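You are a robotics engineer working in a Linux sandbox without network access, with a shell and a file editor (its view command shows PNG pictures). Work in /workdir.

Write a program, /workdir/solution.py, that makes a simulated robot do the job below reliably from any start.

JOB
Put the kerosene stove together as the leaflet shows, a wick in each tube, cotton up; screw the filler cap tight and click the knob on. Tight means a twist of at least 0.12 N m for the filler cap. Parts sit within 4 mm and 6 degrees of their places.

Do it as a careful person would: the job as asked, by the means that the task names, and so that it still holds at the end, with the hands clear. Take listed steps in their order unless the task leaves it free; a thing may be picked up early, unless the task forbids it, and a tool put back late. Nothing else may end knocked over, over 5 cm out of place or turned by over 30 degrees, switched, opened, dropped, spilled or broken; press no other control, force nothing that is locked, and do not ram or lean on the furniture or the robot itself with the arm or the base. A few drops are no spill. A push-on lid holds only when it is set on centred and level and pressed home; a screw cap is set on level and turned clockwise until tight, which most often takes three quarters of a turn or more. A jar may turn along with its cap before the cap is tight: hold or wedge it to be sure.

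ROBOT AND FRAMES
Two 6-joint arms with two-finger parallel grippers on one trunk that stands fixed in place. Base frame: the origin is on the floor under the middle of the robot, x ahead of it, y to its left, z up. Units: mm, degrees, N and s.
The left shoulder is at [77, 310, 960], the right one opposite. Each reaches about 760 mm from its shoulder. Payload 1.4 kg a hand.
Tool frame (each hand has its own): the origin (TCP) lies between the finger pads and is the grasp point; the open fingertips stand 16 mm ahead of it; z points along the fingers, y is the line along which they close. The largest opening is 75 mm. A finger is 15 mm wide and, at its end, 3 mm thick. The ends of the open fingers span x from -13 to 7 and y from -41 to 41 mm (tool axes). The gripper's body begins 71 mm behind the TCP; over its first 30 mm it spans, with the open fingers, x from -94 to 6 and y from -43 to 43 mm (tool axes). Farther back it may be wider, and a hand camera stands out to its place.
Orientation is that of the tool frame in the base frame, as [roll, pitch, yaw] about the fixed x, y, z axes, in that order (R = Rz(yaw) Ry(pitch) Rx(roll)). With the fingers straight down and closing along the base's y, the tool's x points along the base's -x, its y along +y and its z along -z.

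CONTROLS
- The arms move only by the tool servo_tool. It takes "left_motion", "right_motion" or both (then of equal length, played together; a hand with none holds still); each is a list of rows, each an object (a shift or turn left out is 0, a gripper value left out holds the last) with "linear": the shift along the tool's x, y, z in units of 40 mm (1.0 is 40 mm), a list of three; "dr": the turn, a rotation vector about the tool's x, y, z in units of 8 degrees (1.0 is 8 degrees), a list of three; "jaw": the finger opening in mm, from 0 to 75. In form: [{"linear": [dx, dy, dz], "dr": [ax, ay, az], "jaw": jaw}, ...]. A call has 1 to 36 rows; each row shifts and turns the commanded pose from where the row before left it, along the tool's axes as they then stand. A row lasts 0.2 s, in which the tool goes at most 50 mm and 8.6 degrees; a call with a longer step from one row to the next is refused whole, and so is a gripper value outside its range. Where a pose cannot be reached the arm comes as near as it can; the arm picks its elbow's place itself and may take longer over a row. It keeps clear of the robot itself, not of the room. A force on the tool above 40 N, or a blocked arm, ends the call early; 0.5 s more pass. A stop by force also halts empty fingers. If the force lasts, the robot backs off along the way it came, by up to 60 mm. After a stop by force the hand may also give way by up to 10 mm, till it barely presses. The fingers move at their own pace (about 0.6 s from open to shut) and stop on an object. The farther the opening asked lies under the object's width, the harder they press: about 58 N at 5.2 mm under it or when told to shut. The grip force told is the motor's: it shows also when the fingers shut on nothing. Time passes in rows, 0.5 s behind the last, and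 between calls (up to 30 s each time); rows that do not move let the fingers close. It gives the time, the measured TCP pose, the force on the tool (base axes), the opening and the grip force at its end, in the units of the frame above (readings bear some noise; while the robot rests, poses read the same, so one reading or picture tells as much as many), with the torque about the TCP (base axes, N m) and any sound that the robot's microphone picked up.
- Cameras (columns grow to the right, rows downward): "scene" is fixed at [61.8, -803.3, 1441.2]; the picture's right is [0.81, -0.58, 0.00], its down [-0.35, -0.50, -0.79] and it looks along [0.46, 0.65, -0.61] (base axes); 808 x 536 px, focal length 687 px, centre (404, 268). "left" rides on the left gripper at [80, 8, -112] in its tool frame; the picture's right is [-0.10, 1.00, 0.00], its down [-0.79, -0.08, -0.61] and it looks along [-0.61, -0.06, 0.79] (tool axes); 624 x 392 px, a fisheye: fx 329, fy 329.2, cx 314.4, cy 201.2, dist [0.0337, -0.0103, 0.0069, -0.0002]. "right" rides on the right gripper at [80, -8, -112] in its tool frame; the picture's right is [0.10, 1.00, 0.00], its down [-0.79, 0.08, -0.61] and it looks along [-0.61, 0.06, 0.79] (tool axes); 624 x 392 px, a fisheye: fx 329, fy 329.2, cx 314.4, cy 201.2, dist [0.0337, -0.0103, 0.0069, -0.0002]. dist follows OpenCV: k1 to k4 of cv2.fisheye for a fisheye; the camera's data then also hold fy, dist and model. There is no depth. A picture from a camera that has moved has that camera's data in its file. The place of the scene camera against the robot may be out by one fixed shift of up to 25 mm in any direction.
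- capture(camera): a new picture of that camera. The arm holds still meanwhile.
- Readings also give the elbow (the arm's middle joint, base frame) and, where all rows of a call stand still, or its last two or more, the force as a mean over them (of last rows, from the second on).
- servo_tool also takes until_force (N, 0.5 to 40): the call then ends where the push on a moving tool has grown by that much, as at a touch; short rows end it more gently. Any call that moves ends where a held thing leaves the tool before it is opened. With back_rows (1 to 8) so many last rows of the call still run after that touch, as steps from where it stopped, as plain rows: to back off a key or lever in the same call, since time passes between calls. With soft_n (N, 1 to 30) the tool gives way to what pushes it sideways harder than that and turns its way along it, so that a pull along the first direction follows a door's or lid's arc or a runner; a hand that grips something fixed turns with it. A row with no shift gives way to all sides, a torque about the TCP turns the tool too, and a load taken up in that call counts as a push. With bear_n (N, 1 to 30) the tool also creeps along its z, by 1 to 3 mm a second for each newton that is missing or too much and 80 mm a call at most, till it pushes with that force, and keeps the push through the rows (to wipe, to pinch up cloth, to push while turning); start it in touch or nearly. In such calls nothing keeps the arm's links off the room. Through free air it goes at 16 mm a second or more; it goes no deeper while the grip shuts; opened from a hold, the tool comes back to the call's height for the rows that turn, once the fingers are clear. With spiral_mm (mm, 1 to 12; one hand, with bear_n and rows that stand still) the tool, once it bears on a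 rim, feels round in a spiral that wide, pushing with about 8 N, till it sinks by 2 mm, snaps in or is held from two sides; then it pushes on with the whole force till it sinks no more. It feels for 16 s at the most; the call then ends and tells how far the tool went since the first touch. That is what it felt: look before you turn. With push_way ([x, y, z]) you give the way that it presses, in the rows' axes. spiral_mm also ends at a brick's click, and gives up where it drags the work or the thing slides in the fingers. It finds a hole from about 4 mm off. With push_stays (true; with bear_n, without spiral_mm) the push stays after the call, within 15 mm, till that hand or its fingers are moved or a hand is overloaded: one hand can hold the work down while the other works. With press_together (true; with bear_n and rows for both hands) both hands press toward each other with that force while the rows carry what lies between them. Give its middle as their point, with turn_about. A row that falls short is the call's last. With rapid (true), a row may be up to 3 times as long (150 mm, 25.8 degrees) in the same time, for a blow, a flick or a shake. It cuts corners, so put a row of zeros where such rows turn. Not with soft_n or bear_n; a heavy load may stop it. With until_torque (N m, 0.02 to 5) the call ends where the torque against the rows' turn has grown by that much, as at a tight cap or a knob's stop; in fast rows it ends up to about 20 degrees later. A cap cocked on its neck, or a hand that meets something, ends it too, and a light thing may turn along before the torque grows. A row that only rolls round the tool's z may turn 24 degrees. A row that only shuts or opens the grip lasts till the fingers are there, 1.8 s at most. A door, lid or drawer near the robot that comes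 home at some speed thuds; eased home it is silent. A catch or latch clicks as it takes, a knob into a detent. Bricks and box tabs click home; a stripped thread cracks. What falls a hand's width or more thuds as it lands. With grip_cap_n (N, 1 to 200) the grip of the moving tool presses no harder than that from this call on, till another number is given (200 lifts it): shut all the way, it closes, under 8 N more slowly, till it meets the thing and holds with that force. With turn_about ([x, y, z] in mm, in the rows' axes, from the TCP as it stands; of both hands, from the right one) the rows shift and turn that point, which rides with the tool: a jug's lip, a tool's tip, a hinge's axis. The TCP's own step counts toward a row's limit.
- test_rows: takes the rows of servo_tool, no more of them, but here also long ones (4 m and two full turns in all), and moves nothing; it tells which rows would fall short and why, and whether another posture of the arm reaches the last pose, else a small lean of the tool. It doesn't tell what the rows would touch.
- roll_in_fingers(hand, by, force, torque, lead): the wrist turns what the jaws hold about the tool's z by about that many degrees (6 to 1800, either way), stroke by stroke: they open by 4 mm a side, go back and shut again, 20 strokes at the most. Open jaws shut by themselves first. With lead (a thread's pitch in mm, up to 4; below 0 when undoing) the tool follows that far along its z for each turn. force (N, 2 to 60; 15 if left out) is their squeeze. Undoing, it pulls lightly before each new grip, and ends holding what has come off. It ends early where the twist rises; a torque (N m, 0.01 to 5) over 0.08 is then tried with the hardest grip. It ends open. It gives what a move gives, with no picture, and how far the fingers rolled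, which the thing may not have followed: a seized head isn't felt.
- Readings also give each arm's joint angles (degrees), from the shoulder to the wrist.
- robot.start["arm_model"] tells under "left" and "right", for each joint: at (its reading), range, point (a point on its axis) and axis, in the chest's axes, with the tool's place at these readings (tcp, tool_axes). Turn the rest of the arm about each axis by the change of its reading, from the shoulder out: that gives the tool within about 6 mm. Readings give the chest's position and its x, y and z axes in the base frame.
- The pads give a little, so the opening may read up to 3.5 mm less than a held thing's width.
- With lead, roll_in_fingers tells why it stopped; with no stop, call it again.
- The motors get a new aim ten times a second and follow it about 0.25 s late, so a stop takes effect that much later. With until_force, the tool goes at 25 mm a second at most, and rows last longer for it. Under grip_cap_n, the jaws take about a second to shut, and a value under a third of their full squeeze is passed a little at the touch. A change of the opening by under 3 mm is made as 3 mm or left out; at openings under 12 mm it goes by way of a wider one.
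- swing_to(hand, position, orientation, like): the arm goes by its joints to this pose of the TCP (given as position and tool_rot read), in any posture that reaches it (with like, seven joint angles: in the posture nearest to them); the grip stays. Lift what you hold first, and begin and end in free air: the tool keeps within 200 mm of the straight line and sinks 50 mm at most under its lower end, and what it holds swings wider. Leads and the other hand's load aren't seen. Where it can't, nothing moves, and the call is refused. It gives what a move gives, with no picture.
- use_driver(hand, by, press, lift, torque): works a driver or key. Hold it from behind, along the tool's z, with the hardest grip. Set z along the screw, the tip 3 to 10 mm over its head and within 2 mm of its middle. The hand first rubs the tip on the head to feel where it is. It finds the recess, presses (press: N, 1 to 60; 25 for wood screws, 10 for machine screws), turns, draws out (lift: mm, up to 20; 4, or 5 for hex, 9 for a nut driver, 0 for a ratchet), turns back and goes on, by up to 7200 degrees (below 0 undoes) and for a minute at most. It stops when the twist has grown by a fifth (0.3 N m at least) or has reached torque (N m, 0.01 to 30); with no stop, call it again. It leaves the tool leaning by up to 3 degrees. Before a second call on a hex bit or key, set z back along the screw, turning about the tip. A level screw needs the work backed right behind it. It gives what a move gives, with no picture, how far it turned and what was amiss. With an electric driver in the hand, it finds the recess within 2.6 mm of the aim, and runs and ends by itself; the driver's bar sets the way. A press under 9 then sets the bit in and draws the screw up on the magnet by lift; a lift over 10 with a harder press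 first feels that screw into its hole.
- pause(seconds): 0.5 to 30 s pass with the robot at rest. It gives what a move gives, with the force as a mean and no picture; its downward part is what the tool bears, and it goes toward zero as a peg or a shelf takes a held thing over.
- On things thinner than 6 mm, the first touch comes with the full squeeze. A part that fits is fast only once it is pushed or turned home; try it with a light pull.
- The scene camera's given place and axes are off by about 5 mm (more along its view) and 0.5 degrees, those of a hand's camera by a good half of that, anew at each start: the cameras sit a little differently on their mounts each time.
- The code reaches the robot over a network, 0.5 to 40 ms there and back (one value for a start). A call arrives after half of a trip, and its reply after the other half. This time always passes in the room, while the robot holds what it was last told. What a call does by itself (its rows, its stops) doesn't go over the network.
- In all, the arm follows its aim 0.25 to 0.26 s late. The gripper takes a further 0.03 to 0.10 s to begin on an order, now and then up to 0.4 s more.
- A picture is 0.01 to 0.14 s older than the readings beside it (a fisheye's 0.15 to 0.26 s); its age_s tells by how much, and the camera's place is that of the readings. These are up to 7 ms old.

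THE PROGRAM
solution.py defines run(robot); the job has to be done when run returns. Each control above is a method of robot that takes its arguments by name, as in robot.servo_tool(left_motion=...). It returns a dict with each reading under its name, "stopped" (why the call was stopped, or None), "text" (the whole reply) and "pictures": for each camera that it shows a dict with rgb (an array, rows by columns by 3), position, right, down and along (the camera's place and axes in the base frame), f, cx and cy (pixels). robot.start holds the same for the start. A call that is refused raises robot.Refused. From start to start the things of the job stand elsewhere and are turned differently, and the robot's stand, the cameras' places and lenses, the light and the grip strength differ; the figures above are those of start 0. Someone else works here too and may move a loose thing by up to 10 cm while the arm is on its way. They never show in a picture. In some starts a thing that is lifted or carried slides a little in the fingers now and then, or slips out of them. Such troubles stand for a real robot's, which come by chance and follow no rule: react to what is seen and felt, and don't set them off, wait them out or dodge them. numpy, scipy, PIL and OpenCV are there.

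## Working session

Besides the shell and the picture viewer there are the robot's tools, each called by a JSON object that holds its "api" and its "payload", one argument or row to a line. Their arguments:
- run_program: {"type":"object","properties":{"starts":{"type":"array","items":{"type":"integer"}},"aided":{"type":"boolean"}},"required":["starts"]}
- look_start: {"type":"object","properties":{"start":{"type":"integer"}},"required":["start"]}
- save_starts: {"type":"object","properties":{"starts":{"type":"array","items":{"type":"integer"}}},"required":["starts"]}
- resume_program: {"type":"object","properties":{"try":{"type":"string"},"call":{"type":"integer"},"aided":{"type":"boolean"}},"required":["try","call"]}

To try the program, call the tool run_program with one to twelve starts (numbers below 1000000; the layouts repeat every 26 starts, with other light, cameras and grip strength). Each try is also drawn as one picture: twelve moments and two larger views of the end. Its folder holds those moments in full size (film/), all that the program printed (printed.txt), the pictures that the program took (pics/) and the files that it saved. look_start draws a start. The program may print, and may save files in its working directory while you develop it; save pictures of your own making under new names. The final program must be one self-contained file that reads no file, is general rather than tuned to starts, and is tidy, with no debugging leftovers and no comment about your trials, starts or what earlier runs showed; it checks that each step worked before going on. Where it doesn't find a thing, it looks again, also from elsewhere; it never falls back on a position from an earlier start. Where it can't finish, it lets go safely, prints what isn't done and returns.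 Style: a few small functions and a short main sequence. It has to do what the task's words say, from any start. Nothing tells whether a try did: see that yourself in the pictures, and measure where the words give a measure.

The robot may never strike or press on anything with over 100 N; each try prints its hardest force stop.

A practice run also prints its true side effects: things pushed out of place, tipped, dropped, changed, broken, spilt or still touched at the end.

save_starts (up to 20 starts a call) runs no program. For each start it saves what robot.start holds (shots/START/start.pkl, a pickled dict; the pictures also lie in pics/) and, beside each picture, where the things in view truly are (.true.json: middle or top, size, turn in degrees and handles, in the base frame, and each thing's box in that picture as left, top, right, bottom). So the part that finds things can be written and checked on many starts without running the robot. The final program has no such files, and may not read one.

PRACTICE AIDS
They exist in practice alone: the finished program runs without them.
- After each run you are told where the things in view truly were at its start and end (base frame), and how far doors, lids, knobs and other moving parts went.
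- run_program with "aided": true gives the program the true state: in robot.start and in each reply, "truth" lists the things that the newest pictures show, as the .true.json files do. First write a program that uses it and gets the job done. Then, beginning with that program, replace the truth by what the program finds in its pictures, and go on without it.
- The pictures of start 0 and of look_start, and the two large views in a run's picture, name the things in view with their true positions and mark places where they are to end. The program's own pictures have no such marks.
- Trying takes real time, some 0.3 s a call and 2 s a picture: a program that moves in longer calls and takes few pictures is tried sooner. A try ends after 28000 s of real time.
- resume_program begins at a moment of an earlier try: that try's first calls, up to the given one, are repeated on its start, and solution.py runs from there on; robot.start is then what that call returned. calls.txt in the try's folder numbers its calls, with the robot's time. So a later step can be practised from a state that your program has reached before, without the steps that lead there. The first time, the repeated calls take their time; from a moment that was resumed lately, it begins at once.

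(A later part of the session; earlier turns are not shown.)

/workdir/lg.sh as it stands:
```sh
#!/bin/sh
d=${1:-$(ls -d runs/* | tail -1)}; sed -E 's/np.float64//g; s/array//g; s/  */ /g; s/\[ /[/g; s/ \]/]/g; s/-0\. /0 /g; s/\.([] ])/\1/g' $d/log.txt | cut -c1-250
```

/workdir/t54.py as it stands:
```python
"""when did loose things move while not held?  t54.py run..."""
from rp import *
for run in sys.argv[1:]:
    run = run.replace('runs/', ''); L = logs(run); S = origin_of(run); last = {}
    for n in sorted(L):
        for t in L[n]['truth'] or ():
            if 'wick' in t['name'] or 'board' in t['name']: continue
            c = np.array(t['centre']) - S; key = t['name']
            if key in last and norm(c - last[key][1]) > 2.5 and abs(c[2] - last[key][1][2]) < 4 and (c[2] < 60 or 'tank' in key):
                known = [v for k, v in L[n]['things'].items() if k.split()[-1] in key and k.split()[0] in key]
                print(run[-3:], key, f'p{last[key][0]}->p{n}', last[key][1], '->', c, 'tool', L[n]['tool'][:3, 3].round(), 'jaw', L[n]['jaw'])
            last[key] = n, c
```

```bash
cd /workdir && cat src/h_move.py src/i_main.py; cat xlog.py xrun.py
```

```text
# ---------------------------------------------------------------- moving parts

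SLIP = 3, .3, 3, 1, 6, 1  # spreads of a slide in the fingers


def approach(arm, part):
    """Brings the open fingers round the part, making sure on the way that it is still there."""
    world, was, loose = arm.world, part.middle(), not part.lodged()
    arm.other().park()
    arm.jaw = min(OPEN, part.width + part.play)
    arm.travel(raised(part.place() @ part.grip, HOVER))
    for height in (12, 0, 0):
        picture = arm.glance()
        part.loosen((abs(tilt_of(part.place()) - 90) < 30) * np.array((1, 1, 0, 0, 0, 1)))
        quality, = world.see([picture], [part], unsure(part, part.place(), 8 if loose else 3))
        share, paint = patch(picture, part)
        if loose and (share > .4 and quality + .3 * max(0, paint) < .3 or norm(part.middle() - was) > 12):
            leave(arm, part, f'the {part.name} is not where it was')
        goal = raised(part.place() @ part.grip, height)
        if norm((arm.place() - goal)[:3, 3]) > 1.5:
            arm.slide(goal)
            arm.settle(goal, 1.2)


def leave(arm, part, why):
    """Draws the open hand straight up off a part that has to be looked for again."""
    rise = (part.place() @ part.grip)[2, 3] + HOVER - arm.place()[2, 3]
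    part.lose()
    arm.grip(min(OPEN, part.width + part.play))
    arm.slide(raised(arm.place(), rise))
    raise Trouble(why)


def pick(arm, part):
    approach(arm, part)
    miss = untwist(inv(arm.place()) @ part.place() @ part.grip)
    arm.grip(0, part.force)
    if not part.fits(arm.width):
        leave(arm, part, f'the grip on the {part.name} failed')
    arm.load, part.source, arm.world.clicked = part, part.place(), False
    part.put(twist(miss * (1, 0, 1, 0, 1, 0)) @ inv(part.grip), (.7, .3, .7, .7, 1.5, .7), arm)
    arm.slide(raised(arm.place(), HOVER))
    examine([arm], part)


def examine(eyes, part):
    """Looks how the part sits in the hand."""
    world, pictures = part.world, [eye.glance() for eye in eyes]
    part.loosen(np.divide(SLIP, 8) * (len(eyes) - 1))
    if part.base is not world.stove:
        world.see(pictures, [part.base])
    world.see(pictures, [part], SLIP)


def onlookers(arm, part, goal):
    """Brings the other hand's camera to where it sees the part go in. Gives the arms that can look."""
    reach = part.shape.rings[:, 2].max()
    rings = np.array([part.place(), raised(goal, part.stages[-1])])[:, None] @ ROUND[::3]
    points = apply(rings, np.array([(reach + 2, 0, 0), (reach + 2, 0, 12)])).reshape(-1, 3)
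    for distance in (280, 280, 400):
        cost, pose = vantage(arm.other(), points, distance + reach / 2, 60, arm.place()[:3, 1], part.stages[0] + 15)
        if np.isfinite(cost):
            arm.other().jaw = OPEN
            arm.other().travel(pose)
            return [arm.other(), arm]
    return [arm]


def line_up(eyes, part, aim, within):
    """Brings the held part to the pose that aim() gives, till the pictures show it there."""
    part.carrier.slide(aim() @ inv(part.pose))
    for _ in range(4):
        part.carrier.settle(aim() @ inv(part.pose), .6)
        examine(eyes, part)
        miss = norm((part.place() - aim())[:2, 3])
        if miss < within:
            break
    if miss > within + 3:
        raise Trouble(f'the {part.name} cannot be lined up')


def insert(arm, part):
    """Lines the part up over its seat, stage by stage, and lowers it; where it catches, tries again."""
    top, seats = part.stages[0] + 15, part.seat @ part.spins
    seat = seats[seat_costs(arm, part, seats).argmin()]

    def aim(height):
        if np.isinf(seat_costs(arm, part, seat[None])):
            raise Trouble(f'the {part.name} sits badly in the hand')
        return raised(part.base.place() @ seat, height)

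    def rise():
        return (part.place() - part.base.place() @ seat)[2, 3]
    arm.travel(aim(top) @ inv(part.pose))
    try:
        eyes = onlookers(arm, part, aim(0))
        examine(eyes, part)
        for attempt in range(5):
            for height in part.stages[-1 if attempt else 0:]:
                line_up(eyes, part, partial(aim, height), .9 if height == part.stages[-1] else 2)
            aside = np.r_[arm.world.rng.normal(0, 1.2, 2), 0] * (attempt > 1)
            arm.slide(frame(aside) @ aim(part.drop - 3) @ inv(part.pose), 4)
            examine(eyes, part)
            if rise() < part.drop + part.snag:
                if not part.drop and norm((part.place() - aim(0))[:2, 3]) > 1.2:
                    line_up(eyes, part, partial(aim, .5), .8)
                return eyes
        raise Trouble(f'the {part.name} does not go in')
    except Trouble:
        arm.slide(raised(arm.place(), top - rise()))
        raise


def let_go(arm, pose, spreads=0, carrier=None):
    """Leaves the load's weight to what it rests on, at this pose; then opens the hand and lifts it off."""
    part, arm.load = arm.load, None
    part.put(pose, spreads, carrier)
    arm.send(arm.joints)
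    arm.grip(min(OPEN, part.width + PLAY))
    arm.slide(raised(arm.place(), HOVER))


def set_down(arm, part, goal):
    """Rests the part on the board, to be taken again in another grip."""
    arm.travel(raised(goal, HOVER) @ inv(part.pose))
    examine([arm], part)
    line_up([arm], part, partial(raised, goal, 19), 1)
    arm.slide(raised(goal, -1) @ inv(part.pose), 3)
    arm.settle(raised(goal, -1) @ inv(part.pose), 2)
    let_go(arm, goal, unsure(part, goal, 2))


def seated(eyes, part):
    """Whether the pictures show the part in its place."""
    quality = max(part.world.see([eye.glance() for eye in eyes], [part], (3, 3, 8, 3, 3, 0)))
    off = inv(part.seat) @ part.pose
    shift = apply(off, part.shape.middle)[0] - part.shape.middle
    return quality > .35 and norm(shift[:2]) < 4 and shift[2] < part.snag and tilt_of(off) < 6


def move(world, part):
    """Moves a part one step toward its seat or, if no hand can get at it, its neighbour out of the way."""
    for lost in world.parts:
        if lost.pose is None and (lost is part or lost.last is not None):
            find_wick(world, lost) if lost.shape is WICK else find(world, [lost])
    if part.pose is None:
        raise Trouble(f'the {part.name} is not to be seen')
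    wanted, step = part, plan(world, part)
    if not step:
        part = neighbour(world, wanted)
        step = part and plan(world, part, wanted)
    if not step:
        if not wanted.lodged():
            wanted.lose()
        raise Trouble(f'no grip for the {wanted.name}')
    arm, pose, goal, final = step
    part.put(pose, unsure(part, pose, 2))
    pick(arm, part)
    if not final:
        return set_down(arm, part, goal)
    eyes = insert(arm, part)
    let_go(arm, part.seat, 1, part.base)
    done = seated(eyes, part)
    arm.other().park()
    if not done:
        part.put(part.place(), 2)
        raise Trouble(f'the {part.name} is not in its place')


def retreat(world):
    """Puts back what a hand still holds, opens both hands and parks them, the last to come first."""
    for arm in (world.mover, world.mover.other()):
        part = arm.load
        arm.send([], rest=4)
        if part and part.fits(arm.width):
            set_down(arm, part, part.source)
        elif part:
            arm.load = None
            part.lose()
        arm.grip(min(OPEN, arm.width + PLAY))
        arm.park()


# ---------------------------------------------------------------- the job

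ATTEMPTS = 8


def tighten(world, cap):
    """Runs the cap down in a grip that slips before the stove turns, then pulls it tight in a hard one."""
    arm, angle = plan_strokes(world, cap)
    approach(arm, cap)
    yaw, snug = untwist(cap.pose)[5], False

    def tool(turned):
        return world.stove.place() @ frame((*NECK, height), np.multiply.outer(yaw - turned, Z)) @ cap.grip
    for _ in range(1800 // angle):
        height = np.clip(cap.place()[2, 3] - .5, NECK_SHOULDER, cap.seat[2, 3])
        force, step, stroke, limit = (200, 1, 20, .32) if snug else (22, 40, angle, .15)
        arm.settle(tool(0), 1)
        arm.grip(0, force)
        if not cap.fits(arm.width):
            leave(arm, cap, 'the filler cap is not on the neck')
        for turned in np.array_split(np.linspace(0, stroke, stroke // min(step, 6) + 1)[1:], -(-stroke // step)):
            arm.glide(arm.joints_for(tool(turned)), push=2)
            resists = arm.reply[arm.side + '_wrist_torque'][2] > limit
            if resists:
                break
        arm.grip(cap.width + PLAY)
        cap.loosen((.3, .3, 1, .3, .3, 0))
        world.see([arm.glance()], [cap])
        if snug and resists:
            break
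        snug = resists
        arm.glide(arm.joints_for(tool(np.linspace(turned[-1], 0, stroke // 7 + 2))))
    arm.slide(raised(arm.place(), HOVER))
    if not (snug and resists and cap.pose[2, 3] < NECK_SHOULDER + 3):
        raise Trouble('the filler cap is not tight')


def press(world, knob):
    """Pushes the knob down with the shut fingertips, harder and harder, until it snaps on."""
    leans = np.arange(10, 41, 5)
    tips = ROUND[:, None] @ pointing(knob.shape.rings[-1, 3] * Z, 0, leans) @ frame((-6, 0, -16))
    costs = np.array([strain(arm, knob.place() @ tips.reshape(-1, 4, 4), HOVER, 40, [*arm.other().body, knob])
                      for arm in world.arms]).reshape(2, -1, len(leans)) + ((leans - 10) / 10) ** 2
    k, *best = np.unravel_index(costs.argmin(), costs.shape)
    arm, tip = world.arms[k], knob.seat @ tips[tuple(best)]
    arm.other().park()
    arm.jaw = 40
    arm.travel(raised(world.stove.place() @ tip, HOVER))
    arm.glance()
    arm.slide(raised(world.stove.place() @ tip, 10))
    arm.glance()
    arm.grip(0)
    arm.settle(raised(world.stove.place() @ tip, 10))
    arm.slide(world.stove.place() @ tip, 3)
    for force in range(4, 36, 4):
        arm.glide(arm.joints_for(world.stove.place() @ tip[None]), push=force)
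        if world.clicked:
            break
    arm.glide(np.array([arm.joints] * 4), push=np.linspace(force, 0, 5)[1:])
    arm.slide(raised(arm.place(), HOVER))
    arm.grip(40)
    if not world.clicked:
        if not seated([arm], knob):
            knob.lose()
        raise Trouble('the knob has not clicked on')


def install(world, part, finish=None):
    """Brings a part to its seat and finishes it there; after trouble, starts over from where it is."""
    for attempt in range(ATTEMPTS):
        try:
            if attempt:
                retreat(world)
            for _ in range(5):
                if part.carrier is not part.base:
                    move(world, part)
            if part.carrier is part.base:
                return finish and finish(world, part)
        except Trouble as trouble:
            print(f'{trouble}; trying again')
            part.dislike += world.rng.uniform(0, 2, len(part.dislike))
    raise Trouble(f'gave up on the {part.name}')


def run(robot):
    world = World()
    world.stand.put(frame((-450, 0, -752)))
    world.arms = [Arm(robot, world, side) for side in ('left', 'right')]
    cap, knob, wicks, inner, spreader, outer, shield, support = stove_parts(world)
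    to_do = [cap, knob, *wicks, inner, spreader, outer, shield, support]
    try:
        find_stove(world)
        for wick, cup in zip(wicks, CUPS):
            wick.put(frame((*cup, 0)), .3)
        find(world, [shield, support, knob, cap, outer, inner, spreader])
        while to_do:
            install(world, to_do[0], {cap: tighten, knob: press}.get(to_do[0]))
            to_do.pop(0)
    except (Trouble, robot.Refused) as trouble:
        print(f'{trouble}. Not done: ' + ', '.join(part.name for part in to_do))
    for _ in range(3):
        try:
            return retreat(world)
        except (Trouble, robot.Refused) as trouble:
            print(f'The hands are not clear: {trouble}')

# ================= development logging
import pickle, time, builtins, functools, traceback
np.set_printoptions(precision=1, suppress=True, linewidth=200)
_out = open('log.txt', 'w'); _t0 = time.time()
def log(*a): builtins.print(*a, file=_out, flush=True)
def print(*a): builtins.print(*a); log('PRINT', *a)
class G_: robot = None; world = None; pic = None; cs = []; n = 0; S = None; LOG = []
def notes(r): return [l for l in r['text'].split('\n') if not l.startswith(('left_', 'right_', 'chest', 'clock')) and 'joints allow' not in l]
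class Spy:
    def __init__(s, robot): s.r = robot; s.start = robot.start; s.truth = robot.start.get('truth'); s.n = 0; s.last = None; s.Refused = robot.Refused; G_.robot = s
    def capture(s, camera):
        c = s.r.capture(camera=camera); s.n += 1; s.truth = c.get('truth'); s.last = dict(c['pictures'][camera]); return c
    def __getattr__(s, k):
        def f(**kw):
            s.n += 1; r = getattr(s.r, k)(**kw)
            if r.get('stopped') or notes(r): log('   NOTE call', s.n, r['stopped'], notes(r), *([r['left_joint angles'], r['right_joint angles']] if r['stopped'] else []))
            return r
        return f
def nm(t): return getattr(t, 'name', None) or {id(STOVE): 'stove', id(BOARD): 'board', id(RACK): 'rack'}.get(id(t.shape), 'finger')
def flush_pic():
    if G_.old:
        n, cs = G_.prev
        cs = cs + G_.old; cv2.imwrite(f'o{n:03d}.jpg', overlay(cs[0], 2, None, cs[1:]), [1, 70])
    if G_.cs: cv2.imwrite(f'o{G_.n:03d}.jpg', overlay(G_.cs[0], 2, None, G_.cs[1:]), [1, 70])
    G_.prev = G_.n, G_.cs; G_.cs = []; G_.old = []
G_.old = []
_look = Arm.look
def look_(a):
    flush_pic(); p = _look(a); G_.n += 1; G_.pic = p; G_.world = a.world; G_.fresh = a; return p
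Arm.look = look_
def terr(part):
    if not G_.robot.truth or not hasattr(part, 'name') or G_.S is None: return ''
    key = part.name.split()[-1] if not part.name.startswith('wick') else 'wick'
    key = {'sleeve': part.name.split()[0]}.get(key, key)
    m = part.middle(); m = apply(inv(part.world.stove.place()), m)[0] if norm(m[:2]) < 135 else m
    c = [(np.array(t['centre']) - G_.S - m, t['tilt']) for t in G_.robot.truth if key in t['name']]
    if not c: return ''
    e, t = min(c, key=lambda c: norm(c[0])); return f'true{e} t{t}/{tilt_of(part.place()):.0f}'
_see = World.see; _match = World.match
def match_(w, *a, **k):
    c = _match(w, *a, **k); G_.ms.append(c); return c
G_.ms = []; World.match = match_
def see_(w, ps, things, *a, **k):
    G_.ms = []; pb = things[0].pose; arm = ps[0].camera.carrier; ab = arm.place(); qs = _see(w, ps, things, *a, **k)
    cs = [[m for m in G_.ms if m.quality == q][-1] for q in qs]; G_.cs += [c for c in cs if c.picture is G_.pic]; c = cs[0]
    for o in cs:
        if o.picture is not G_.pic: G_.old.append(o)
    if things[0] is w.stove:
        d = G_.robot.last; d.update(h=arm.side, jaw=arm.width, truth=G_.robot.truth, tool=arm.place(), cam=arm.camera.place(), n=G_.n, things={nm(t): t.place() for t in w.found() if hasattr(t, 'name') or t is w.stove}); d['rgb'] = None; d['call'] = G_.robot.n; G_.LOG.append(d)
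        if qs[0] < .5 or c is not G_.ms[1]: log(f'    p{G_.n} c{G_.robot.n} {arm.side} stove', *[f'{m.quality:.2f}' for m in G_.ms], untwist(inv(ab) @ arm.place()), untwist(w.stove.place()))
    else: log(f'    p{G_.n} c{G_.robot.n} {"".join(p.camera.carrier.side[0] for p in ps)} {nm(things[0])}', *[f'{m.quality:.2f}' + '*' * (m in cs and len(G_.ms) > len(ps)) for m in G_.ms], 'd', untwist(inv(pb) @ things[0].pose), 'at', things[0].middle(), terr(things[0]))
    return qs
World.see = see_; KEEP = True
def traced(name, show=lambda r, *a: ''):
    f = globals()[name]
    def g(*a, **k):
        t = time.time(); log(f'> {name} c{G_.robot.n}', *[nm(x) for x in a if isinstance(x, Thing)], *[x.side for x in a if isinstance(x, Arm)])
        r = f(*a, **k); s = show(r, *a)
        if not isinstance(s, str) or s: log(f'< {name} {time.time() - t:.1f}s', s)
        return r
    globals()[name] = g
def lean_of(T): return f'(yaw {np.arctan2(-T[0,1],T[1,1])/RAD:.0f} lean {np.arctan2(-T[2,0],-T[2,2])/RAD:.0f})'
traced('plan', lambda r, w, p, *a: 'none' if not r else f'{r[0].side} pick{lean_of(r[1] @ p.grip)} place{lean_of(r[2] @ p.grip)} pad {(p.grip @ frame(PAD * Z))[:3, 3]} w {p.width}+{p.play} final {r[3]} {r[2][:3, 3]}')
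traced('pick', lambda r, arm, *a: f'width {arm.width} force {arm.reply[arm.side + "_finger_force"]}')
traced('insert', lambda r, arm, part: f'eyes {len(r)} {lean_of(arm.place())} at {untwist(inv(part.base.place() @ part.seat) @ part.place())} sag {arm.sag.ravel()}')
traced('seated', lambda r, e, part: f'{r} {untwist(inv(part.seat) @ part.pose)}')
traced('find_wick', lambda r, w, p: 'none' if p.pose is None else f'{p.middle()} {p.pose[:3, 2]} {terr(p)}'); traced('set_down'); traced('survey', lambda r, w, ps, sp: ' '.join(p.name.split()[0] + ('-' if p.pose is None else '+') for p in ps)); traced('find_stove', lambda r, w: -w.stand.pose[:3, 3])
_identify = identify
def identify(picture, part, least):
    v = _identify(picture, part, least)
    if part.pose is not None:
        G_.cs.append(_match(part.world, picture, [part]))
        log(f'    p{G_.n} identify {part.name} {v:.2f}', part.middle(), terr(part))
    return v
def state(a, tag=''):
    r = a.reply
    log(f'  [{tag}] c{a.robot.n} p', a.place()[:3, 3], 'lead', a.solve(a.order) - a.joints, 'F', r[a.side + '_force'], 'T', r[a.side + '_wrist_torque'], 'w', a.width, r[a.side + '_finger_force'])
def origin(robot):
    wk = [t['centre'] for t in robot.start.get('truth') or () if t['name'] == 'stove wick']
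    if wk: G_.S = np.array([wk[0][0] + 160, min(x[1] for x in wk) - 69, 752.]); log('S', G_.S, len(wk))
def guarded(body):
    def run(robot):
        origin(robot)
        try: body(Spy(robot))
        except Exception: log(traceback.format_exc()); raise
        finally: flush_pic(); pickle.dump(G_.LOG, open('log.pkl', 'wb')); log(f'END {time.time() - _t0:.0f}s cpu {time.process_time():.0f}s calls {G_.robot.n} pics {G_.n}')
    return run
def adopt(parts):
    for t in G_.robot.truth or ():
        for part in parts:
            key = {'sleeve': part.name.split()[0]}.get(part.name.split()[-1], part.name.split()[-1])
            if key in t['name'] and part.pose is None:
                part.put(frame(np.array(t['centre']) - G_.S, (t['yaw'] + 90 * (key == 'support')) * Z) @ spin(Y, t['tilt']) @ frame(-part.shape.middle), (1, 1, 0, 0, 0, 0))
traced('tighten', lambda r, w, c: f'{c.pose[:3, 3]} {untwist(w.stove.place())}'); traced('press', lambda *a: 'ok'); traced('retreat')
_glide = Arm.glide
def glide_(a, joints, push=0, **k):
    _glide(a, joints, push, **k)
    if np.any(push): _out.write(f' [{a.reply[a.side + "_wrist_torque"][2]}]' if np.all(np.equal(push, 2)) else f' F{a.reply[a.side + "_force"][2]}z{a.place()[2, 3]:.0f}')
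Arm.glide = glide_
run = guarded(run)
```

```bash
cd /workdir && ./lg.sh runs/039_start246 | grep -n -B14 -A10 PRINT | cut -c1-220 | head -220
```

```text
31- p20 identify flame spreader 0.46 [-219.3 -25.4 14] true[8.3 37.4 0] t0/0
32- p22 identify flame spreader 0.51 [-96.2 377.8 14] true[-114.8 -365.8 0] t0/0
33- p23 identify flame spreader 0.97 [-211.5 11.1 14.1] true[0.5 0.9 -0.1] t0/0
34-< survey 76.6s flame+
35-> plan c52 filler cap
36-< plan 73.8s left pick(yaw -4 lean -5) place(yaw -140 lean -35) pad [1.7 0 14.5] w 29.0+16 final True [-89.5 28.6 90]
37-> pick c52 filler cap left
38- p24 c55 l filler cap 0.00 0.00 0.00* d [0 0 0 0 0 -0] at [-231.1 93.1 3.5] true[1.1 0.9 -0.5] t31/30
39- p25 c58 l filler cap 0.00 0.00 0.00* d [0 0 0 0 0 -0] at [-231.1 93.1 3.5] true[1.1 0.9 -0.5] t31/30
40- p26 c61 l filler cap 0.00 0.00 0.00* d [0 0 0 0 0 -0] at [-231.1 93.1 3.5] true[1.1 0.9 -0.5] t31/30
41- p27 c64 l filler cap 0.83 0.84* 0.82 d [-0.2 0.1 0.1 0 0.2 -0] at [-231.6 93.8 43.5] true[1.6 -0.8 -0.5] t29/30
42-< pick 78.1s width 28.6 force 52.2
43-> insert c64 filler cap left
44- NOTE call 68 None ['right hand out of reach, approached as far as the arm can: row 1 (row 1: the arm would meet the other arm; short by 5.0 mm and 1.0 degrees)']
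45:PRINT the right arm was stopped: out of reach; trying again
46-> retreat c69
47-> set_down c73 filler cap left
48- p28 c75 l filler cap 0.81 0.81* 0.82 d [0 0 0.1 0 0.1 -0] at [-230.5 94.6 43.6] true[0.5 0.4 -0.6] t29/30
49- p29 c81 l filler cap 0.00 0.00 0.00* d [0 0 0 0 0 -0] at [-230.5 93.7 21.8] true[0.5 -0.7 -0.8] t29/30
50-> plan c87 filler cap
51-< plan 40.3s left pick(yaw -4 lean -5) place(yaw -140 lean -35) pad [1.7 0 14.5] w 29.0+16 final True [-88.9 28.4 90]
52-> pick c87 filler cap left
53- p30 c89 l filler cap 0.00 0.00 0.00* d [0 0 0 0 0 -0] at [-231.1 93.1 3.5] true[1.1 0.9 -0.5] t29/30
54- p31 c92 l filler cap 0.00 0.00 0.00* d [0 0 0 0 0 -0] at [-231.1 93.1 3.5] true[1.1 0.9 -0.5] t29/30
55- p32 c94 l filler cap 0.00 0.00 0.00* d [0 0 0 0 0 -0] at [-231.1 93.1 3.5] true[1.1 0.9 -0.5] t29/30
56- p33 c97 l filler cap 0.83 0.82* 0.81 d [0.5 0 0.1 0 0.2 -0] at [-230.3 94 43.3] true[1.3 0 -1.3] t28/30
57-< pick 50.2s width 28.6 force 52.2
58-> insert c97 filler cap left
59- p35 c102 rl filler cap 0.31 0.78 0.31* 0.78* 0.46 0.75 d [0.2 0 0.1 0 0.2 0] at [-89 27 123.1] true[-0.4 0.3 -4.1] t0/0
60- p37 c108 rl filler cap 0.32 0.77 0.32* 0.77* 0.41 0.78 d [0 0 0.1 0 0.2 0] at [-88.8 27.7 111.2] true[0.5 -0.4 -4.2] t1/0
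61- p39 c111 rl filler cap 0.32 0.78 0.32* 0.78* 0.43 0.80 d [-0.1 0 0.1 0 0.2 0] at [-89 28.5 102.9] true[-0.7 -0.2 -3.9] t0/0
62- p41 c115 rl filler cap 0.34 0.78 0.34* 0.79* 0.39 0.79 d [0 0 0.1 0 0.1 -0] at [-88.8 28 111.4] true[-1 0.2 -4.4] t0/0
63- p43 c118 rl filler cap 0.28 0.82 0.28* 0.82* 0.35 0.81 d [0 0 0.1 0 0.1 0] at [-89 28.2 103.2] true[-0.8 -0.2 -4.2] t0/1
64- p45 c122 rl filler cap 0.31 0.78 0.31* 0.79* 0.40 0.78 d [0 0 0.1 0 0 -0] at [-88.9 27.8 110.6] true[-0.9 -0.9 -4.6] t0/0
65- p47 c125 rl filler cap 0.24 0.80 0.24* 0.80* 0.45 0.80 d [0 0 0.1 0 0.2 -0] at [-89 27.7 103.3] true[-0.8 -1.2 -4.3] t0/0
66- p49 c129 rl filler cap 0.32 0.76 0.32* 0.76* 0.35 0.76 d [0 0 0.1 0 0.1 -0] at [-88.7 27.3 111.5] true[-1.1 -0.8 -4.5] t0/0
67- p51 c132 rl filler cap 0.20 0.78 0.20* 0.78* 0.45 0.74 d [0 0 0.1 0 0.1 -0] at [-89 27.8 103.5] true[-0.9 -1.3 -4.5] t0/0
68- p53 c136 rl filler cap 0.36* 0.77* 0.30 0.77 0.35 0.74 d [0 0 -0.1 0 0.2 0] at [-89 28.1 110.3] true[-0.9 -0.8 -4.3] t1/0
69- p55 c139 rl filler cap 0.02 0.81 0.02* 0.81* 0.26 0.81 d [-0.2 0 0.1 0 0.2 0] at [-89.7 27.1 103.7] true[-1.7 -1.1 -4.7] t0/1
70:PRINT the filler cap does not go in; trying again
71-> retreat c140
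72-> set_down c144 filler cap left
73- p56 c147 l filler cap 0.78 0.78* 0.78 d [-0.1 0 -0.1 0 0.1 0] at [-231.5 93.7 42.6] true[1.5 -0.7 -1.6] t30/30
74- p57 c151 l filler cap 0.00 0.00 0.00* d [0 0 0 0 0 -0] at [-230.5 93.3 22.6] true[1.5 -0.3 -1.6] t30/30
75-> plan c157 filler cap
76-< plan 55.0s left pick(yaw -4 lean -5) place(yaw -139 lean -35) pad [1.7 0 14.5] w 29.0+16 final True [-90 26.9 90]
77-> pick c157 filler cap left
78- p58 c159 l filler cap 0.00 0.00 0.00* d [0 0 0 0 0 -0] at [-231.1 93.1 3.5] true[1.1 0.9 -0.5] t29/30
79- p59 c163 l filler cap 0.00 0.00 0.00* d [0 0 0 0 0 -0] at [-231.1 93.1 3.5] true[1.1 0.9 -0.5] t29/30
80- p60 c165 l filler cap 0.00 0.00 0.00* d [0 0 0 0 0 -0] at [-231.1 93.1 3.5] true[1.1 0.9 -0.5] t29/30
--
172- p138 c465 lr wick 2 0.47 0.39 0.47* 0.38* 0.56 0.45 d [0 0 0.1 0 -0.2 -0] at [36.2 -18.2 133.6] true[-5.1 -1.3 0.4] t9/0
173- p140 c468 lr wick 2 0.54 0.49 0.54* 0.49* 0.56 0.68 d [0 0.1 0 0.1 -0.8 -0] at [35.9 -17.1 134.4] true[-4.8 -1.4 -0.4] t9/1
174- p142 c471 lr wick 2 0.33 0.41 0.33* 0.43* 0.50 0.33 d [0 0 -0.2 0 -0.2 -0] at [36.1 -16.6 116.6] true[-5 -1.9 0.4] t9/1
175- p144 c475 lr wick 2 0.52 0.45 0.52* 0.45* 0.67 0.53 d [0.4 0 0 0 -0.9 -0] at [36.6 -17.3 133.2] true[-4.4 -1.2 -0.2] t8/1
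176- p146 c478 lr wick 2 0.50 0.44 0.50 0.46 0.63* 0.61* d [1 0.3 -1.4 0.3 -6.4 -0] at [34.3 -17.4 133.1] true[-2.1 -1.3 -0.1] t6/6
177- p148 c481 lr wick 2 0.71 0.52 0.71* 0.52* 0.72 0.56 d [0 -0.1 0.1 -0.2 -0.1 -0] at [36.7 -15.1 135.1] true[-2.6 -1.5 -0.1] t1/1
178- p150 c486 lr wick 2 0.67 0.58 0.67* 0.58* 0.70 0.57 d [0.2 0 -0.2 0 0 0] at [36.5 -17.2 134.3] true[-2.2 -1.4 0.7] t0/0
179- p152 c489 lr wick 2 0.56 0.44 0.56* 0.45* 0.61 0.49 d [0.4 0 0 -0.1 -0.3 0] at [36.9 -15.7 119.2] true[-2.4 -0.8 -0.2] t0/1
180- p154 c493 lr wick 2 0.69 0.47 0.69* 0.47* 0.67 0.48 d [-0.5 -0.1 -0.1 -0.1 0.5 0] at [36.6 -17.3 132.4] true[-2.2 -1.2 0.6] t1/0
181- p156 c496 lr wick 2 0.53 0.46 0.53* 0.46* 0.66 0.46 d [0.6 -0.1 0 -0.1 -0.3 0] at [36.6 -16 121] true[-2.3 -1.5 0] t1/1
182- p158 c502 lr wick 2 0.71 0.53 0.71* 0.53* 0.70 0.51 d [0.2 -0.1 -0.2 -0.1 0 -0] at [36.9 -16.8 133.2] true[-2.4 -0.6 -0.2] t0/0
183- p160 c505 lr wick 2 0.50 0.48 0.50* 0.48* 0.69 0.43 d [0.3 0 0 0 -0.3 -0] at [36.6 -15.9 120.8] true[-2.2 -1.4 0.2] t1/1
184- p162 c509 lr wick 2 0.73 0.45 0.73* 0.44* 0.73 0.46 d [0.1 0 -0.2 0 0 -0] at [36.2 -16.5 131.3] true[-2.7 -0.8 0.7] t0/0
185- p164 c512 lr wick 2 0.55 0.44 0.55* 0.44* 0.66 0.48 d [0.5 0 0 0 -0.3 0] at [36.5 -15.7 120] true[-2.2 -1.6 0] t1/2
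186:PRINT the wick 2 does not go in; trying again
187-> retreat c513
188-> set_down c517 wick 2 right
189- p165 c520 r wick 2 0.70 0.70* 0.68 d [-0.2 0.1 -0.2 0.1 0.3 0] at [-159.3 105.5 65.1] true[0.3 0.5 -1.1] t0/0
190- p166 c523 r wick 2 0.56 0.57* 0.61 d [-0.2 0 0 0 0.2 -0] at [-158.8 105.7 43.8] true[-0.2 0.3 -0.8] t0/0
191- p167 c527 r wick 2 0.61 0.61* 0.63 d [0 0 0 -0.1 0 -0] at [-159.9 107 45.7] true[-0.1 0 -0.7] t0/0
192-> plan c534 wick 2
193-< plan 5.0s right pick(yaw 80 lean 25) place(yaw 22 lean 25) pad [0 0 42] w 9.0+16 final True [36.4 -16.3 75.5]
194-> pick c534 wick 2 right
195- p168 c537 r wick 2 0.52 0.53* 0.53 d [-0.3 1.3 0 0 0 -0] at [-161 107.1 26] true[1 -1.1 -0] t0/0
196- p169 c541 r wick 2 0.62 0.62* 0.69 d [-0.1 -0.2 0.1 0 0 -0] at [-160.8 107 26.1] true[0.8 -1 -0.1] t0/0
--
389-< insert 94.9s eyes 2 (yaw 62 lean 35) at [0.2 0.9 0.9 0.1 -0.3 59.8] sag [-2 -0.3 -2 -0.7 0.8 0.2]
390-> seated c939 heat shield
391- p323 c941 lr heat shield 0.69 0.63 0.68* 0.64* 0.69 0.64 d [-0.4 0.6 0 0.2 0.3 0] at [-1.7 -2 131.5] true[-1.8 -1.4 -0.5] t0/0
392-< seated 5.4s True [-0.4 0.6 0 0.2 0.3 0]
393-> plan c942 pan support
394-< plan 0.7s left pick(yaw 12 lean 15) place(yaw -29 lean 15) pad [0 -50 16] w 3.5+16 final True [-1.5 -2.4 195.2]
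395-> pick c942 pan support left
396- p324 c945 l pan support 0.63 0.63* 0.63 d [-0.4 0.2 0.1 0 0 0] at [-12.5 350.1 13.1] true[-0.5 -1.1 -0.1] t0/0
397- p325 c950 l pan support 0.64 0.64* 0.64 d [-0.2 -0.2 0.3 0 0 0] at [-12.7 350.3 13.4] true[-0.3 -1.3 -0.4] t0/0
398- p326 c952 l pan support 0.63 0.63* 0.63 d [-0.1 0 0.1 0 0 -0] at [-12.7 350.4 13.5] true[-0.3 -1.4 -0.5] t0/0
399- p327 c956 l pan support 0.68 0.68* 0.68 d [0 -0.6 -3 -3.3 0.2 0.1] at [-10.2 350.7 51.2] true[0.2 -1.7 -0.2] t3/3
400-< pick 43.8s width 3.8 force 52.4
401-> insert c956 pan support left
402- NOTE call 957 stopped in row 7 (left hand): the held thing left the tool; the commanded pose is now the measured one ['stopped in row 7 (left hand): the held thing left the tool; the commanded pose is now the measur
403:PRINT the left arm was stopped: stopped in row 7 (left hand): the held thing left the tool; the commanded pose is now the measured one; trying again
404-> retreat c957
405-> survey c962
406- p328 identify pan support 0.77 [6.8 335.1 12.7] true[-0.8 -1.1 0.3] t0/0
407- p329 identify pan support 0.85 [6.1 334.7 13.1] true[-0.1 -0.7 -0.1] t0/0
408-< survey 16.3s pan+
409-> plan c966 pan support
410-< plan 0.5s left pick(yaw 10 lean 15) place(yaw -29 lean 15) pad [0 -50.8 18.9] w 3.5+16 final True [-2.1 -2.7 195.2]
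411-> pick c966 pan support left
412- p330 c968 l pan support 0.63 0.63* 0.63 d [-0.4 0.3 0 0 0 0] at [6.3 335.1 13.2] true[-0.3 -1.1 -0.2] t0/0
413- p331 c970 l pan support 0.64 0.64* 0.64 d [-0.1 0.1 0.1 0 0 -0] at [6.2 335.3 13.2] true[-0.2 -1.3 -0.2] t0/0
414- p332 c972 l pan support 0.62 0.62* 0.62 d [-0.1 -0.1 0.1 0 0 0] at [6.2 335.4 13.4] true[-0.2 -1.4 -0.4] t0/0
415- NOTE call 974 stopped in row 5 (left hand): the held thing left the tool; the commanded pose is now the measured one ['stopped in row 5 (left hand): the held thing left the tool; the commanded pose is now the measur
416:PRINT the left arm was stopped: stopped in row 5 (left hand): the held thing left the tool; the commanded pose is now the measured one; trying again
417-> retreat c974
418-> survey c979
419- p333 identify pan support 0.79 [6.4 334.3 12.6] true[-0.4 -0.3 0.4] t0/0
420- p334 identify pan support 0.74 [6.4 334.6 12.7] true[-0.4 -0.6 0.3] t0/0
421-< survey 14.3s pan+
422-> plan c983 pan support
423-< plan 0.5s left pick(yaw 10 lean 10) place(yaw -29 lean 10) pad [0 -50 16] w 3.5+16 final True [-2.1 -2.7 195.2]
424-> pick c983 pan support left
425- p335 c985 l pan support 0.01* 0.03 0.06 d [0 0 0 0 0 0] at [6.4 334.6 12.7] true[-36.4 -81.6 0.3] t0/0
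426:PRINT the pan support is not where it was; trying again
427-> retreat c987
428-> survey c992
429- p336 identify pan support 0.85 [-29.2 253.6 12.6] true[-0.8 -0.6 0.4] t0/0
430- p337 identify pan support 0.80 [-29.6 253.4 13] true[-0.4 -0.4 0] t0/0
431-< survey 17.7s pan+
432-> plan c996 pan support
433-< plan 1.0s left pick(yaw 10 lean 20) place(yaw -29 lean 20) pad [0 -50 16] w 3.5+16 final True [-2.3 -2.8 195.2]
434-> pick c996 pan support left
435- p338 c998 l pan support 0.66 0.65* 0.65 d [-0.3 0.1 0 0 0 0.1] at [-29.5 253.7 13] true[-0.5 -0.7 0] t0/0
436- p339 c1000 l pan support 0.63 0.63* 0.63 d [0.1 -0.1 0 0 0 0] at [-29.6 253.2 13.1] true[-0.4 -0.2 -0.1] t0/0
```

```bash
cd /workdir && python3 t54.py runs/039_start246 runs/039_start243 runs/039_start248 runs/039_start230 2>&1 | head -60; ls runs/039_start246 | grep -v '^o[0-9]'
```

```text
246 outer burner sleeve p96->p97 [-185. -243.   48.] -> [-184. -246.   48.] tool [-195. -121.   37.] jaw 36.3
246 outer burner sleeve p97->p98 [-184. -246.   48.] -> [-182. -253.   48.] tool [-196. -125.   32.] jaw 36.5
246 outer burner sleeve p98->p99 [-182. -253.   48.] -> [-179. -253.   48.] tool [-204. -116.   60.] jaw 19.7
246 lever knob p99->p100 [-206. -111.   41.] -> [-197.  -89.   42.] tool [-197.  -94.   62.] jaw 19.7
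246 lever knob p101->p102 [-190.  -97.   29.] -> [-190.  -99.   31.] tool [-190. -103.   51.] jaw 19.5
246 pan support p334->p335 [  6. 334.  13.] -> [-30. 253.  13.] tool [-45. 325.  61.] jaw 19.9
243 lever knob p51->p52 [-193.  -36.   28.] -> [-191.  -36.   30.] tool [-194.  -38.   41.] jaw 28.5
243 inner burner sleeve p189->p190 [  22. -486.   18.] -> [  34. -484.   17.] tool [  23. -516.   41.] jaw 74.5
243 inner burner sleeve p190->p191 [  34. -484.   17.] -> [  30. -484.   17.] tool [  20. -517.   25.] jaw 74.5
248 lever knob p18->p19 [-193. -124.   11.] -> [-192. -129.   11.] tool [ -87. -229.  134.] jaw 2.7
248 lever knob p55->p56 [-193. -129.   51.] -> [-156. -294.   51.] tool [-156. -296.   61.] jaw 28.7
248 outer burner sleeve p187->p188 [ -14. -204.   48.] -> [  53. -191.   48.] tool [-118. -168.   75.] jaw 28.1
calls.txt
film
film.png
log.pkl
log.txt
pics
printed.txt
solution.py
```

```bash
cd /workdir && ./lg.sh runs/039_start246 | sed -n '1,34p;80,172p' | cut -c1-200
```

```text
S [435 20 752] 8
> find_stove c0
 p1 c2 l finger 0.71 0.73* d [0 0 0 0 0 0] at [-135.6 259.5 359.4] 
 p2 c4 r finger 0.68* 0.68 d [0 0 0 0 0 0] at [-167.4 -167.7 359.8] 
< find_stove 51.7s [435.2 23.2 750.3]
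> survey c6
 p5 identify pan support 0.84 [-12.8 349.3 13.2] true[-0.2 -0.3 -0.2] t0/0
 p5 identify filler cap 0.88 [-230.7 94.3 3.8] true[0.7 -0.3 -0.8] t31/27
 p5 identify flame spreader 0.49 [-94.9 375.3 14] true[-116.1 -363.3 -0] t0/0
 p6 identify filler cap 0.94 [-231.3 93.9 3] true[1.3 0.1 -0] t31/29
 p6 identify inner sleeve 0.54 [-131.3 -368.1 29.7] true[18.3 -14.9 14.3] t0/90
 p6 identify flame spreader 0.47 [-142.1 -237 14] true[-68.9 249 -0] t0/0
 p7 identify heat shield 0.74 [0.6 -224 55.7] true[-0.6 1 0.3] t0/0
 p7 identify pan support 0.78 [-13.4 349.9 12.5] true[0.4 -0.9 0.5] t0/0
 p7 identify knob 0.90 [-198 -122.9 11.3] true[0 0.9 -0.3] t89/90
 p7 identify filler cap 0.70 [-229.5 92.5 3.5] true[-0.5 1.5 -0.5] t31/22
 p7 identify outer sleeve 0.76 [-185.5 -243.6 48.1] true[0.5 0.6 -0.1] t0/0
 p7 identify inner sleeve 0.64 [-113.3 -384.1 44] true[0.3 1.1 -0] t0/0
 p7 identify flame spreader 0.82 [-211.6 12 14] true[0.6 0 -0] t0/0
 p8 identify outer sleeve 0.73 [-185.2 -243.3 48.2] true[0.2 0.3 -0.2] t0/0
 p8 identify inner sleeve 0.76 [-113.2 -383.7 44.1] true[0.2 0.7 -0.1] t0/0
 p9 identify heat shield 0.69 [0.4 -223.3 55.9] true[-0.4 0.3 0.1] t0/0
 p10 identify pan support 0.79 [-12.6 349.7 13] true[-0.4 -0.7 0] t0/0
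 p11 identify knob 1.07 [-197.5 -123.7 11.2] true[-0.5 1.7 -0.2] t89/90
 p12 identify filler cap 0.85 [-231.1 93.1 3.5] true[1.1 0.9 -0.5] t31/30
 p13 identify outer sleeve 0.61 [-184.7 -243.9 48] true[-0.3 0.9 0] t0/0
 p14 identify inner sleeve 0.67 [-112.8 -383.9 44.1] true[-0.2 0.9 -0.1] t0/0
< survey 481.2s heat+ pan+ knob+ filler+ outer+ inner+ flame-
> survey c38
 p19 identify flame spreader 0.72 [-211.5 14.4 14] true[0.5 -2.4 0] t0/0
 p20 identify flame spreader 0.46 [-219.3 -25.4 14] true[8.3 37.4 0] t0/0
 p22 identify flame spreader 0.51 [-96.2 377.8 14] true[-114.8 -365.8 0] t0/0
 p23 identify flame spreader 0.97 [-211.5 11.1 14.1] true[0.5 0.9 -0.1] t0/0
< survey 76.6s flame+
 p60 c165 l filler cap 0.00 0.00 0.00* d [0 0 0 0 0 -0] at [-231.1 93.1 3.5] true[1.1 0.9 -0.5] t29/30
 p61 c168 l filler cap 0.83 0.83* 0.83 d [-0.5 0.1 0 0 0.1 -0] at [-230.3 92.7 42.6] true[1.3 -0.7 -1.6] t28/30
< pick 34.4s width 28.6 force 51.7
> insert c168 filler cap left
 p63 c172 rl filler cap 0.58 0.80 0.58* 0.81* 0.63 0.80 d [-0.1 -0.1 -0.5 -0.1 0.6 0] at [-89.9 25.7 126.2] true[-2.6 -3.3 -3.2] t2/1
 p65 c176 rl filler cap 0.28 0.81 0.28* 0.81* 0.33 0.81 d [-0.1 0 0.1 0 0.3 0] at [-90.1 26.1 110.2] true[-2.5 -2.9 -3.2] t1/1
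 p67 c179 rl filler cap 0.27 0.81 0.27* 0.81* 0.47 0.80 d [-0.1 0 0.2 0 0.2 0] at [-91.1 25.5 109.9] true[-2.5 -3.5 -2.9] t1/1
 p69 c182 rl filler cap 0.42 0.78 0.42* 0.78* 0.46 0.79 d [-0.1 0 0 0 0.2 0] at [-91.1 25.5 102.1] true[-2.7 -3.2 -3.1] t0/0
 p71 c187 rl filler cap 0.40 0.76 0.40* 0.76* 0.41 0.76 d [0 0 -0.1 0 0.1 0] at [-90.9 25.7 110.6] true[-3 -3.4 -2.6] t0/0
 p73 c190 rl filler cap 0.41 0.77 0.41* 0.76* 0.43 0.79 d [-0.1 0 0 0 0.2 0] at [-91.1 25.3 102] true[-2.7 -3.2 -3] t0/0
 p75 c194 rl filler cap 0.36 0.77 0.36* 0.77* 0.43 0.76 d [0 0 -0.2 0 0.1 0] at [-91.1 24.7 111.5] true[-2.7 -3.5 -2.5] t0/0
 p77 c197 rl filler cap 0.41 0.76 0.41* 0.76* 0.43 0.77 d [-0.1 0 0 0 0.1 0] at [-91.5 24.7 101.9] true[-2.6 -4 -2.9] t0/0
< insert 127.3s eyes 2 (yaw -139 lean -33) at [0.1 0 2.9 0.3 0.2 -139.9] sag [-1.7 -2.3 0.1 -0.4 0.2 0]
> seated c200 filler cap
 p79 c202 rl filler cap 0.69 0.63 0.69* 0.63* 0.68 0.62 d [-0.1 0.1 0.8 0 -0.1 0] at [-91.7 24.8 99.8] true[-2.4 -4.1 -0.8] t0/0
< seated 4.8s True [-0.1 0.1 0.8 0 -0.1 0]
> tighten c203 filler cap
 p80 c205 l filler cap 0.79 0.78* 0.80 d [0.2 0.1 0.2 -0.1 -1.1 0] at [-92 25.2 99.9] true[-2.5 -4.2 -0.9] t0/1
 p81 c207 l filler cap 0.76 0.75* 0.75 d [0.2 -0.1 -0.3 0 -0.3 0] at [-92.1 25.1 99.6] true[-2.6 -4 -0.6] t0/1
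 p82 c209 l filler cap 0.80 0.80* 0.79 d [0 0 -0.1 0 0 0] at [-92.1 25 99.6] true[-2.6 -4 -0.6] t0/1
 [0.03] [0.09] [0.04] p83 c219 l filler cap 0.74 0.74* d [0.1 -0.1 0 -0.3 0.3 0] at [-91.8 25.6 99.7] true[-2.7 -3.9 -1.7] t0/1
 [0.07] [0.06] [0.03] p84 c227 l filler cap 0.75 0.75* d [0 -0.2 -0.5 -0.3 0.3 0] at [-91.7 25.8 99.2] true[-2.8 -3.7 -1.2] t0/1
 [0.03] [0.07] [0.04] p85 c235 l filler cap 0.76 0.76* d [-0.2 -0.2 -0.6 -0.3 0.2 0] at [-91.7 25.8 98.6] true[-2.6 -3.7 -0.6] t0/1
 [0.04] [0.08] [0.02] p86 c243 l filler cap 0.73 0.73* d [0 -0.1 -0.5 -0.1 0.2 0] at [-91.6 25.9 98.1] true[-2.7 -3.5 -1.1] t0/1
 [0.1] [0.07] [0.07] p87 c252 l filler cap 0.77 0.77* d [-0.1 -0.1 -0.6 -0.1 0.1 0] at [-91.7 25.7 97.6] true[-2.5 -3.4 -0.6] t0/1
 [0.1] [0.04] [0.04] p88 c260 l filler cap 0.76 0.76* d [0 -0.1 -0.5 0 0.1 0] at [-91.6 25.7 97.1] true[-2.5 -3.4 -1.1] t0/1
 [0.05] [0.07] [0.02] p89 c268 l filler cap 0.77 0.77* d [0 -0.1 -0.6 0 0.1 0] at [-91.6 25.6 96.5] true[-2.4 -3.3 -0.5] t0/1
 [0.03] [0.01] [0.05] p90 c277 l filler cap 0.77 0.77* d [0 0 -0.6 0 0.1 0] at [-91.6 25.6 96] true[-2.5 -3.2 -1] t0/1
 [0.06] [0.07] [0.0] p91 c285 l filler cap 0.79 0.79* d [-0.1 -0.1 -0.5 -0.1 0.1 0] at [-91.7 25.6 95.4] true[-2.4 -3.2 -0.4] t0/1
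 [0.03] [0.04] [0.06] p92 c293 l filler cap 0.78 0.79* d [0.1 0 -0.6 0 0 -0] at [-91.8 25.4 94.8] true[-2.4 -3.1 -0.8] t0/1
 [-0.01] [0.05] [0.02] p93 c302 l filler cap 0.77 0.77* d [-0.1 0 -0.6 0 0 -0] at [-91.9 25.3 94.2] true[-2.4 -3.1 -0.2] t0/1
 [0.04] [0.05] [0.2] p94 c310 l filler cap 0.79 0.79* d [0 0 -0.4 0 0 0] at [-91.7 25.4 93.9] true[-2.4 -3.1 -0.9] t0/1
 [0.13] [0.22] [0.2] [0.24] [0.18] [0.22] [0.25] [0.43] p95 c323 l filler cap 0.75 0.75* d [0.1 0.8 -0.2 -0.1 -0.3 -0] at [-91.9 26.1 93.6] true[-2.8 -3.8 -0.6] t0/1
< tighten 555.3s [-89.3 28.6 84.6] [-2.2 -1 0 0 0 1.1]
> plan c324 knob
< plan 30.7s left pick(yaw -68 lean 10) place(yaw -89 lean 10) pad [3 0 17.5] w 21.5+16 final False [-189.6 -115.4 11.3]
> pick c324 knob left
 p96 c326 l knob 0.81 0.81* 0.81 d [-0.1 2.5 0 0 0 -0] at [-195.2 -122.8 11.2] true[-0.8 1.8 -0.2] t89/90
 p97 c332 l knob 0.80 0.80* 0.80 d [-0.1 -0.1 -0.1 0 0 -0] at [-195.2 -123 11.1] true[-0.8 2 -0.1] t89/90
 p98 c338 l knob 0.78 0.78* 0.78 d [-0.1 0.2 0.1 0.3 0 0] at [-195.2 -122.7 11] true[-0.8 1.7 -0] t89/90
 p99 c346 l knob 0.80 0.80* 0.81 d [-0.4 0.1 0.3 -0.2 0.8 -0.1] at [-205.3 -113.1 39.8] true[-0.7 2.1 1.2] t86/87
< pick 190.7s width 19.7 force 52.2
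> set_down c346 knob left
 p100 c348 l knob 0.80 0.80* 0.80 d [-0.1 0 0.1 0 0.5 -0] at [-197.5 -91.1 41.6] true[0.5 2.1 0.4] t87/88
 p101 c354 l knob 0.81 0.81* 0.81 d [-0.1 0 0 0 0.2 0] at [-190.2 -99.4 28.3] true[0.2 2.4 0.7] t90/90
 p102 c357 l knob 0.81 0.81* 0.81 d [0 0 0 0 0.2 0] at [-190 -101.3 29.9] true[0 2.3 1.1] t91/90
> plan c361 knob
< plan 4.4s right pick(yaw 91 lean -25) place(yaw 91 lean 65) pad [-2.7 0 18.3] w 21.5+16 final True [-109.9 -59.3 68]
> pick c361 knob right
 p103 c364 r knob 0.80 0.80* 0.80 d [0.1 -3.6 0.8 1.6 0 -0] at [-185.8 -100.5 11.2] true[0.8 0.5 -0.2] t88/90
 p104 c368 r knob 0.74 0.74* 0.74 d [0.1 -0.3 0.3 -0.1 0 0] at [-185.5 -100.2 11.1] true[0.5 0.2 -0.1] t88/90
 p105 c370 r knob 0.77 0.77* 0.77 d [0 -0.8 0.2 0 0 0] at [-184.8 -99.9 11.1] true[0.8 -0.1 -0.1] t89/90
 p106 c373 r knob 0.79 0.79* 0.78 d [0.8 -0.4 -0.4 -0.6 -1.5 -0] at [-185.4 -101.1 48.4] true[0.4 1.1 0.6] t89/89
< pick 47.3s width 21.4 force 52.0
> insert c373 knob right
 p108 c377 lr knob 0.72 0.79 0.72* 0.79* 0.75 0.78 d [-0.4 -0.1 0 -0.2 -0.3 -0] at [-113.4 -65.1 109.5] true[-0.7 -5.9 0.5] t1/0
 p110 c380 lr knob 0.68 0.76 0.68* 0.76* 0.75 0.72 d [-0.1 0.1 -0.1 0.1 0 0] at [-109.5 -62 98.5] true[-1.1 -4.9 0.5] t1/0
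 p112 c384 lr knob 0.64 0.75 0.64* 0.75* 0.71 0.74 d [0.2 0 0 0 0.1 0] at [-110.8 -60.2 98.8] true[-0.8 -4.9 1.2] t1/0
 p114 c387 lr knob 0.60 0.77 0.60* 0.77* 0.71 0.76 d [0.4 0 0 -0.1 -0.4 -0] at [-110.8 -60 80.3] true[-0.9 -5.1 0.7] t1/1
< insert 68.1s eyes 2 (yaw 91 lean 64) at [-0.1 0.8 -1.7 0.3 -0.9 90.4] sag [-0.2 0.2 2.1 0.1 -0.1 0.1]
> seated c390 knob
 p116 c392 lr knob 0.74 0.69 0.73* 0.69* 0.72 0.70 d [0.7 0.7 -1.2 0 0.2 0] at [-109.4 -60.7 80.8] true[-0.8 -5.2 0.2] t0/0
< seated 5.5s True [0.7 0.7 -1.2 0 0.2 0]
> press c393 knob
 F3.8z114 F7.6z113 F11.1z112 F15.8z112 F17.9z111 F21.3z111 F24.6z109 NOTE call 407 None ['heard: snap']
 F27.3z107 F3.4z112< press 54.7s ok
> plan c410 wick 1
< plan 4.6s left pick(yaw -70 lean 25) place(yaw -19 lean 25) pad [0 0 42] w 9.0+16 final True [34.4 13.1 75.5]
> pick c410 wick 1 left
 p119 c413 l wick 1 0.73 0.73* 0.73 d [0 -0.5 0 0 0 -0] at [-160.4 68.8 25.9] true[0.4 0.2 0.1] t0/0
 p120 c415 l wick 1 0.77 0.77* 0.71 d [-0.1 0 0 0 0 -0] at [-160.4 69 25.9] true[0.4 0 0.1] t0/0
 p121 c418 l wick 1 0.80 0.80* 0.31 d [0 0 0 0 0 0] at [-160.4 69 26] true[0.4 0 0] t0/0
 p122 c422 l wick 1 0.50* 0.50 0.54 d [2.9 -0.2 0.4 -0.2 -3.1 -0] at [-162 69.8 66.9] true[0 -0.8 1.1] t0/3
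< pick 56.5s width 8.8 force 34.8
> insert c422 wick 1 left
 p124 c426 rl wick 1 0.65 0.73 0.65* 0.73* 0.79 0.78 d [0 0 0.2 0 -0.6 -0] at [33.4 12 150.5] true[-2.1 -1.1 1.5] t3/1
 p126 c433 rl wick 1 0.62 0.69 0.62* 0.69* 0.71 0.63 d [0.3 0 -0.2 0 -0.7 -0] at [35.2 15.3 132.4] true[-1.8 -1.3 1.6] t4/1
 p128 c436 rl wick 1 0.56 0.52 0.56* 0.50* 0.66 0.55 d [0.3 0 -0.5 0 -0.2 -0] at [36 14.1 109.9] true[-2.4 -1.3 2.1] t4/1
< insert 69.2s eyes 2 (yaw -19 lean 21) at [0.8 -0.2 8.6 -0.4 -0.8 -20.1] sag [2.1 -1.4 -1.2 -0.7 0.2 0.2]
> seated c439 wick 1
 p130 c441 rl wick 1 0.81 0.63 0.81* 0.64* 0.78 0.62 d [0.3 0.1 0.1 -0.4 -0.1 0] at [35.9 14.4 101.5] true[-3.2 -1.6 -0.5] t0/0
< seated 5.0s True [0.3 0.1 0.1 -0.4 -0.1 0]
> plan c442 wick 2
< plan 4.3s right pick(yaw 80 lean 25) place(yaw 21 lean 25) pad [0 0 42] w 9.0+16 final True [36.3 -16.5 75.5]
> pick c442 wick 2 right
 p131 c446 r wick 2 0.55 0.56* 0.57 d [-2 0.3 -0.1 0 0 0] at [-160.6 105 25.7] true[0.6 -1 0.3] t9/0
 p132 c450 r wick 2 0.38 0.38 0.51* d [2 -0.6 0.2 0 0 -0] at [-159.6 107 25.9] true[-0.4 -3 0.1] t9/0
 p133 c452 r wick 2 0.54 0.54* 0.52 d [0.1 0 0.1 0 0 -0] at [-159.7 107.1 26] true[-0.3 -3.1 -0] t9/0
 p134 c456 r wick 2 0.62 0.66* 0.66 d [-0.4 0 -0.1 0 0.4 0] at [-160.7 107.3 65] true[-0.3 -3.3 -1] t9/0
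< pick 54.0s width 9.0 force 22.7
> insert c456 wick 2 right
 p136 c460 lr wick 2 0.50 0.37 0.51* 0.37* 0.63 0.44 d [-0.8 -0.2 0.4 -0.2 0.1 0] at [39.5 -16.9 149.1] true[-5.6 -1.7 0.9] t9/0
 p138 c465 lr wick 2 0.47 0.39 0.47* 0.38* 0.56 0.45 d [0 0 0.1 0 -0.2 -0] at [36.2 -18.2 133.6] true[-5.1 -1.3 0.4] t9/0
```

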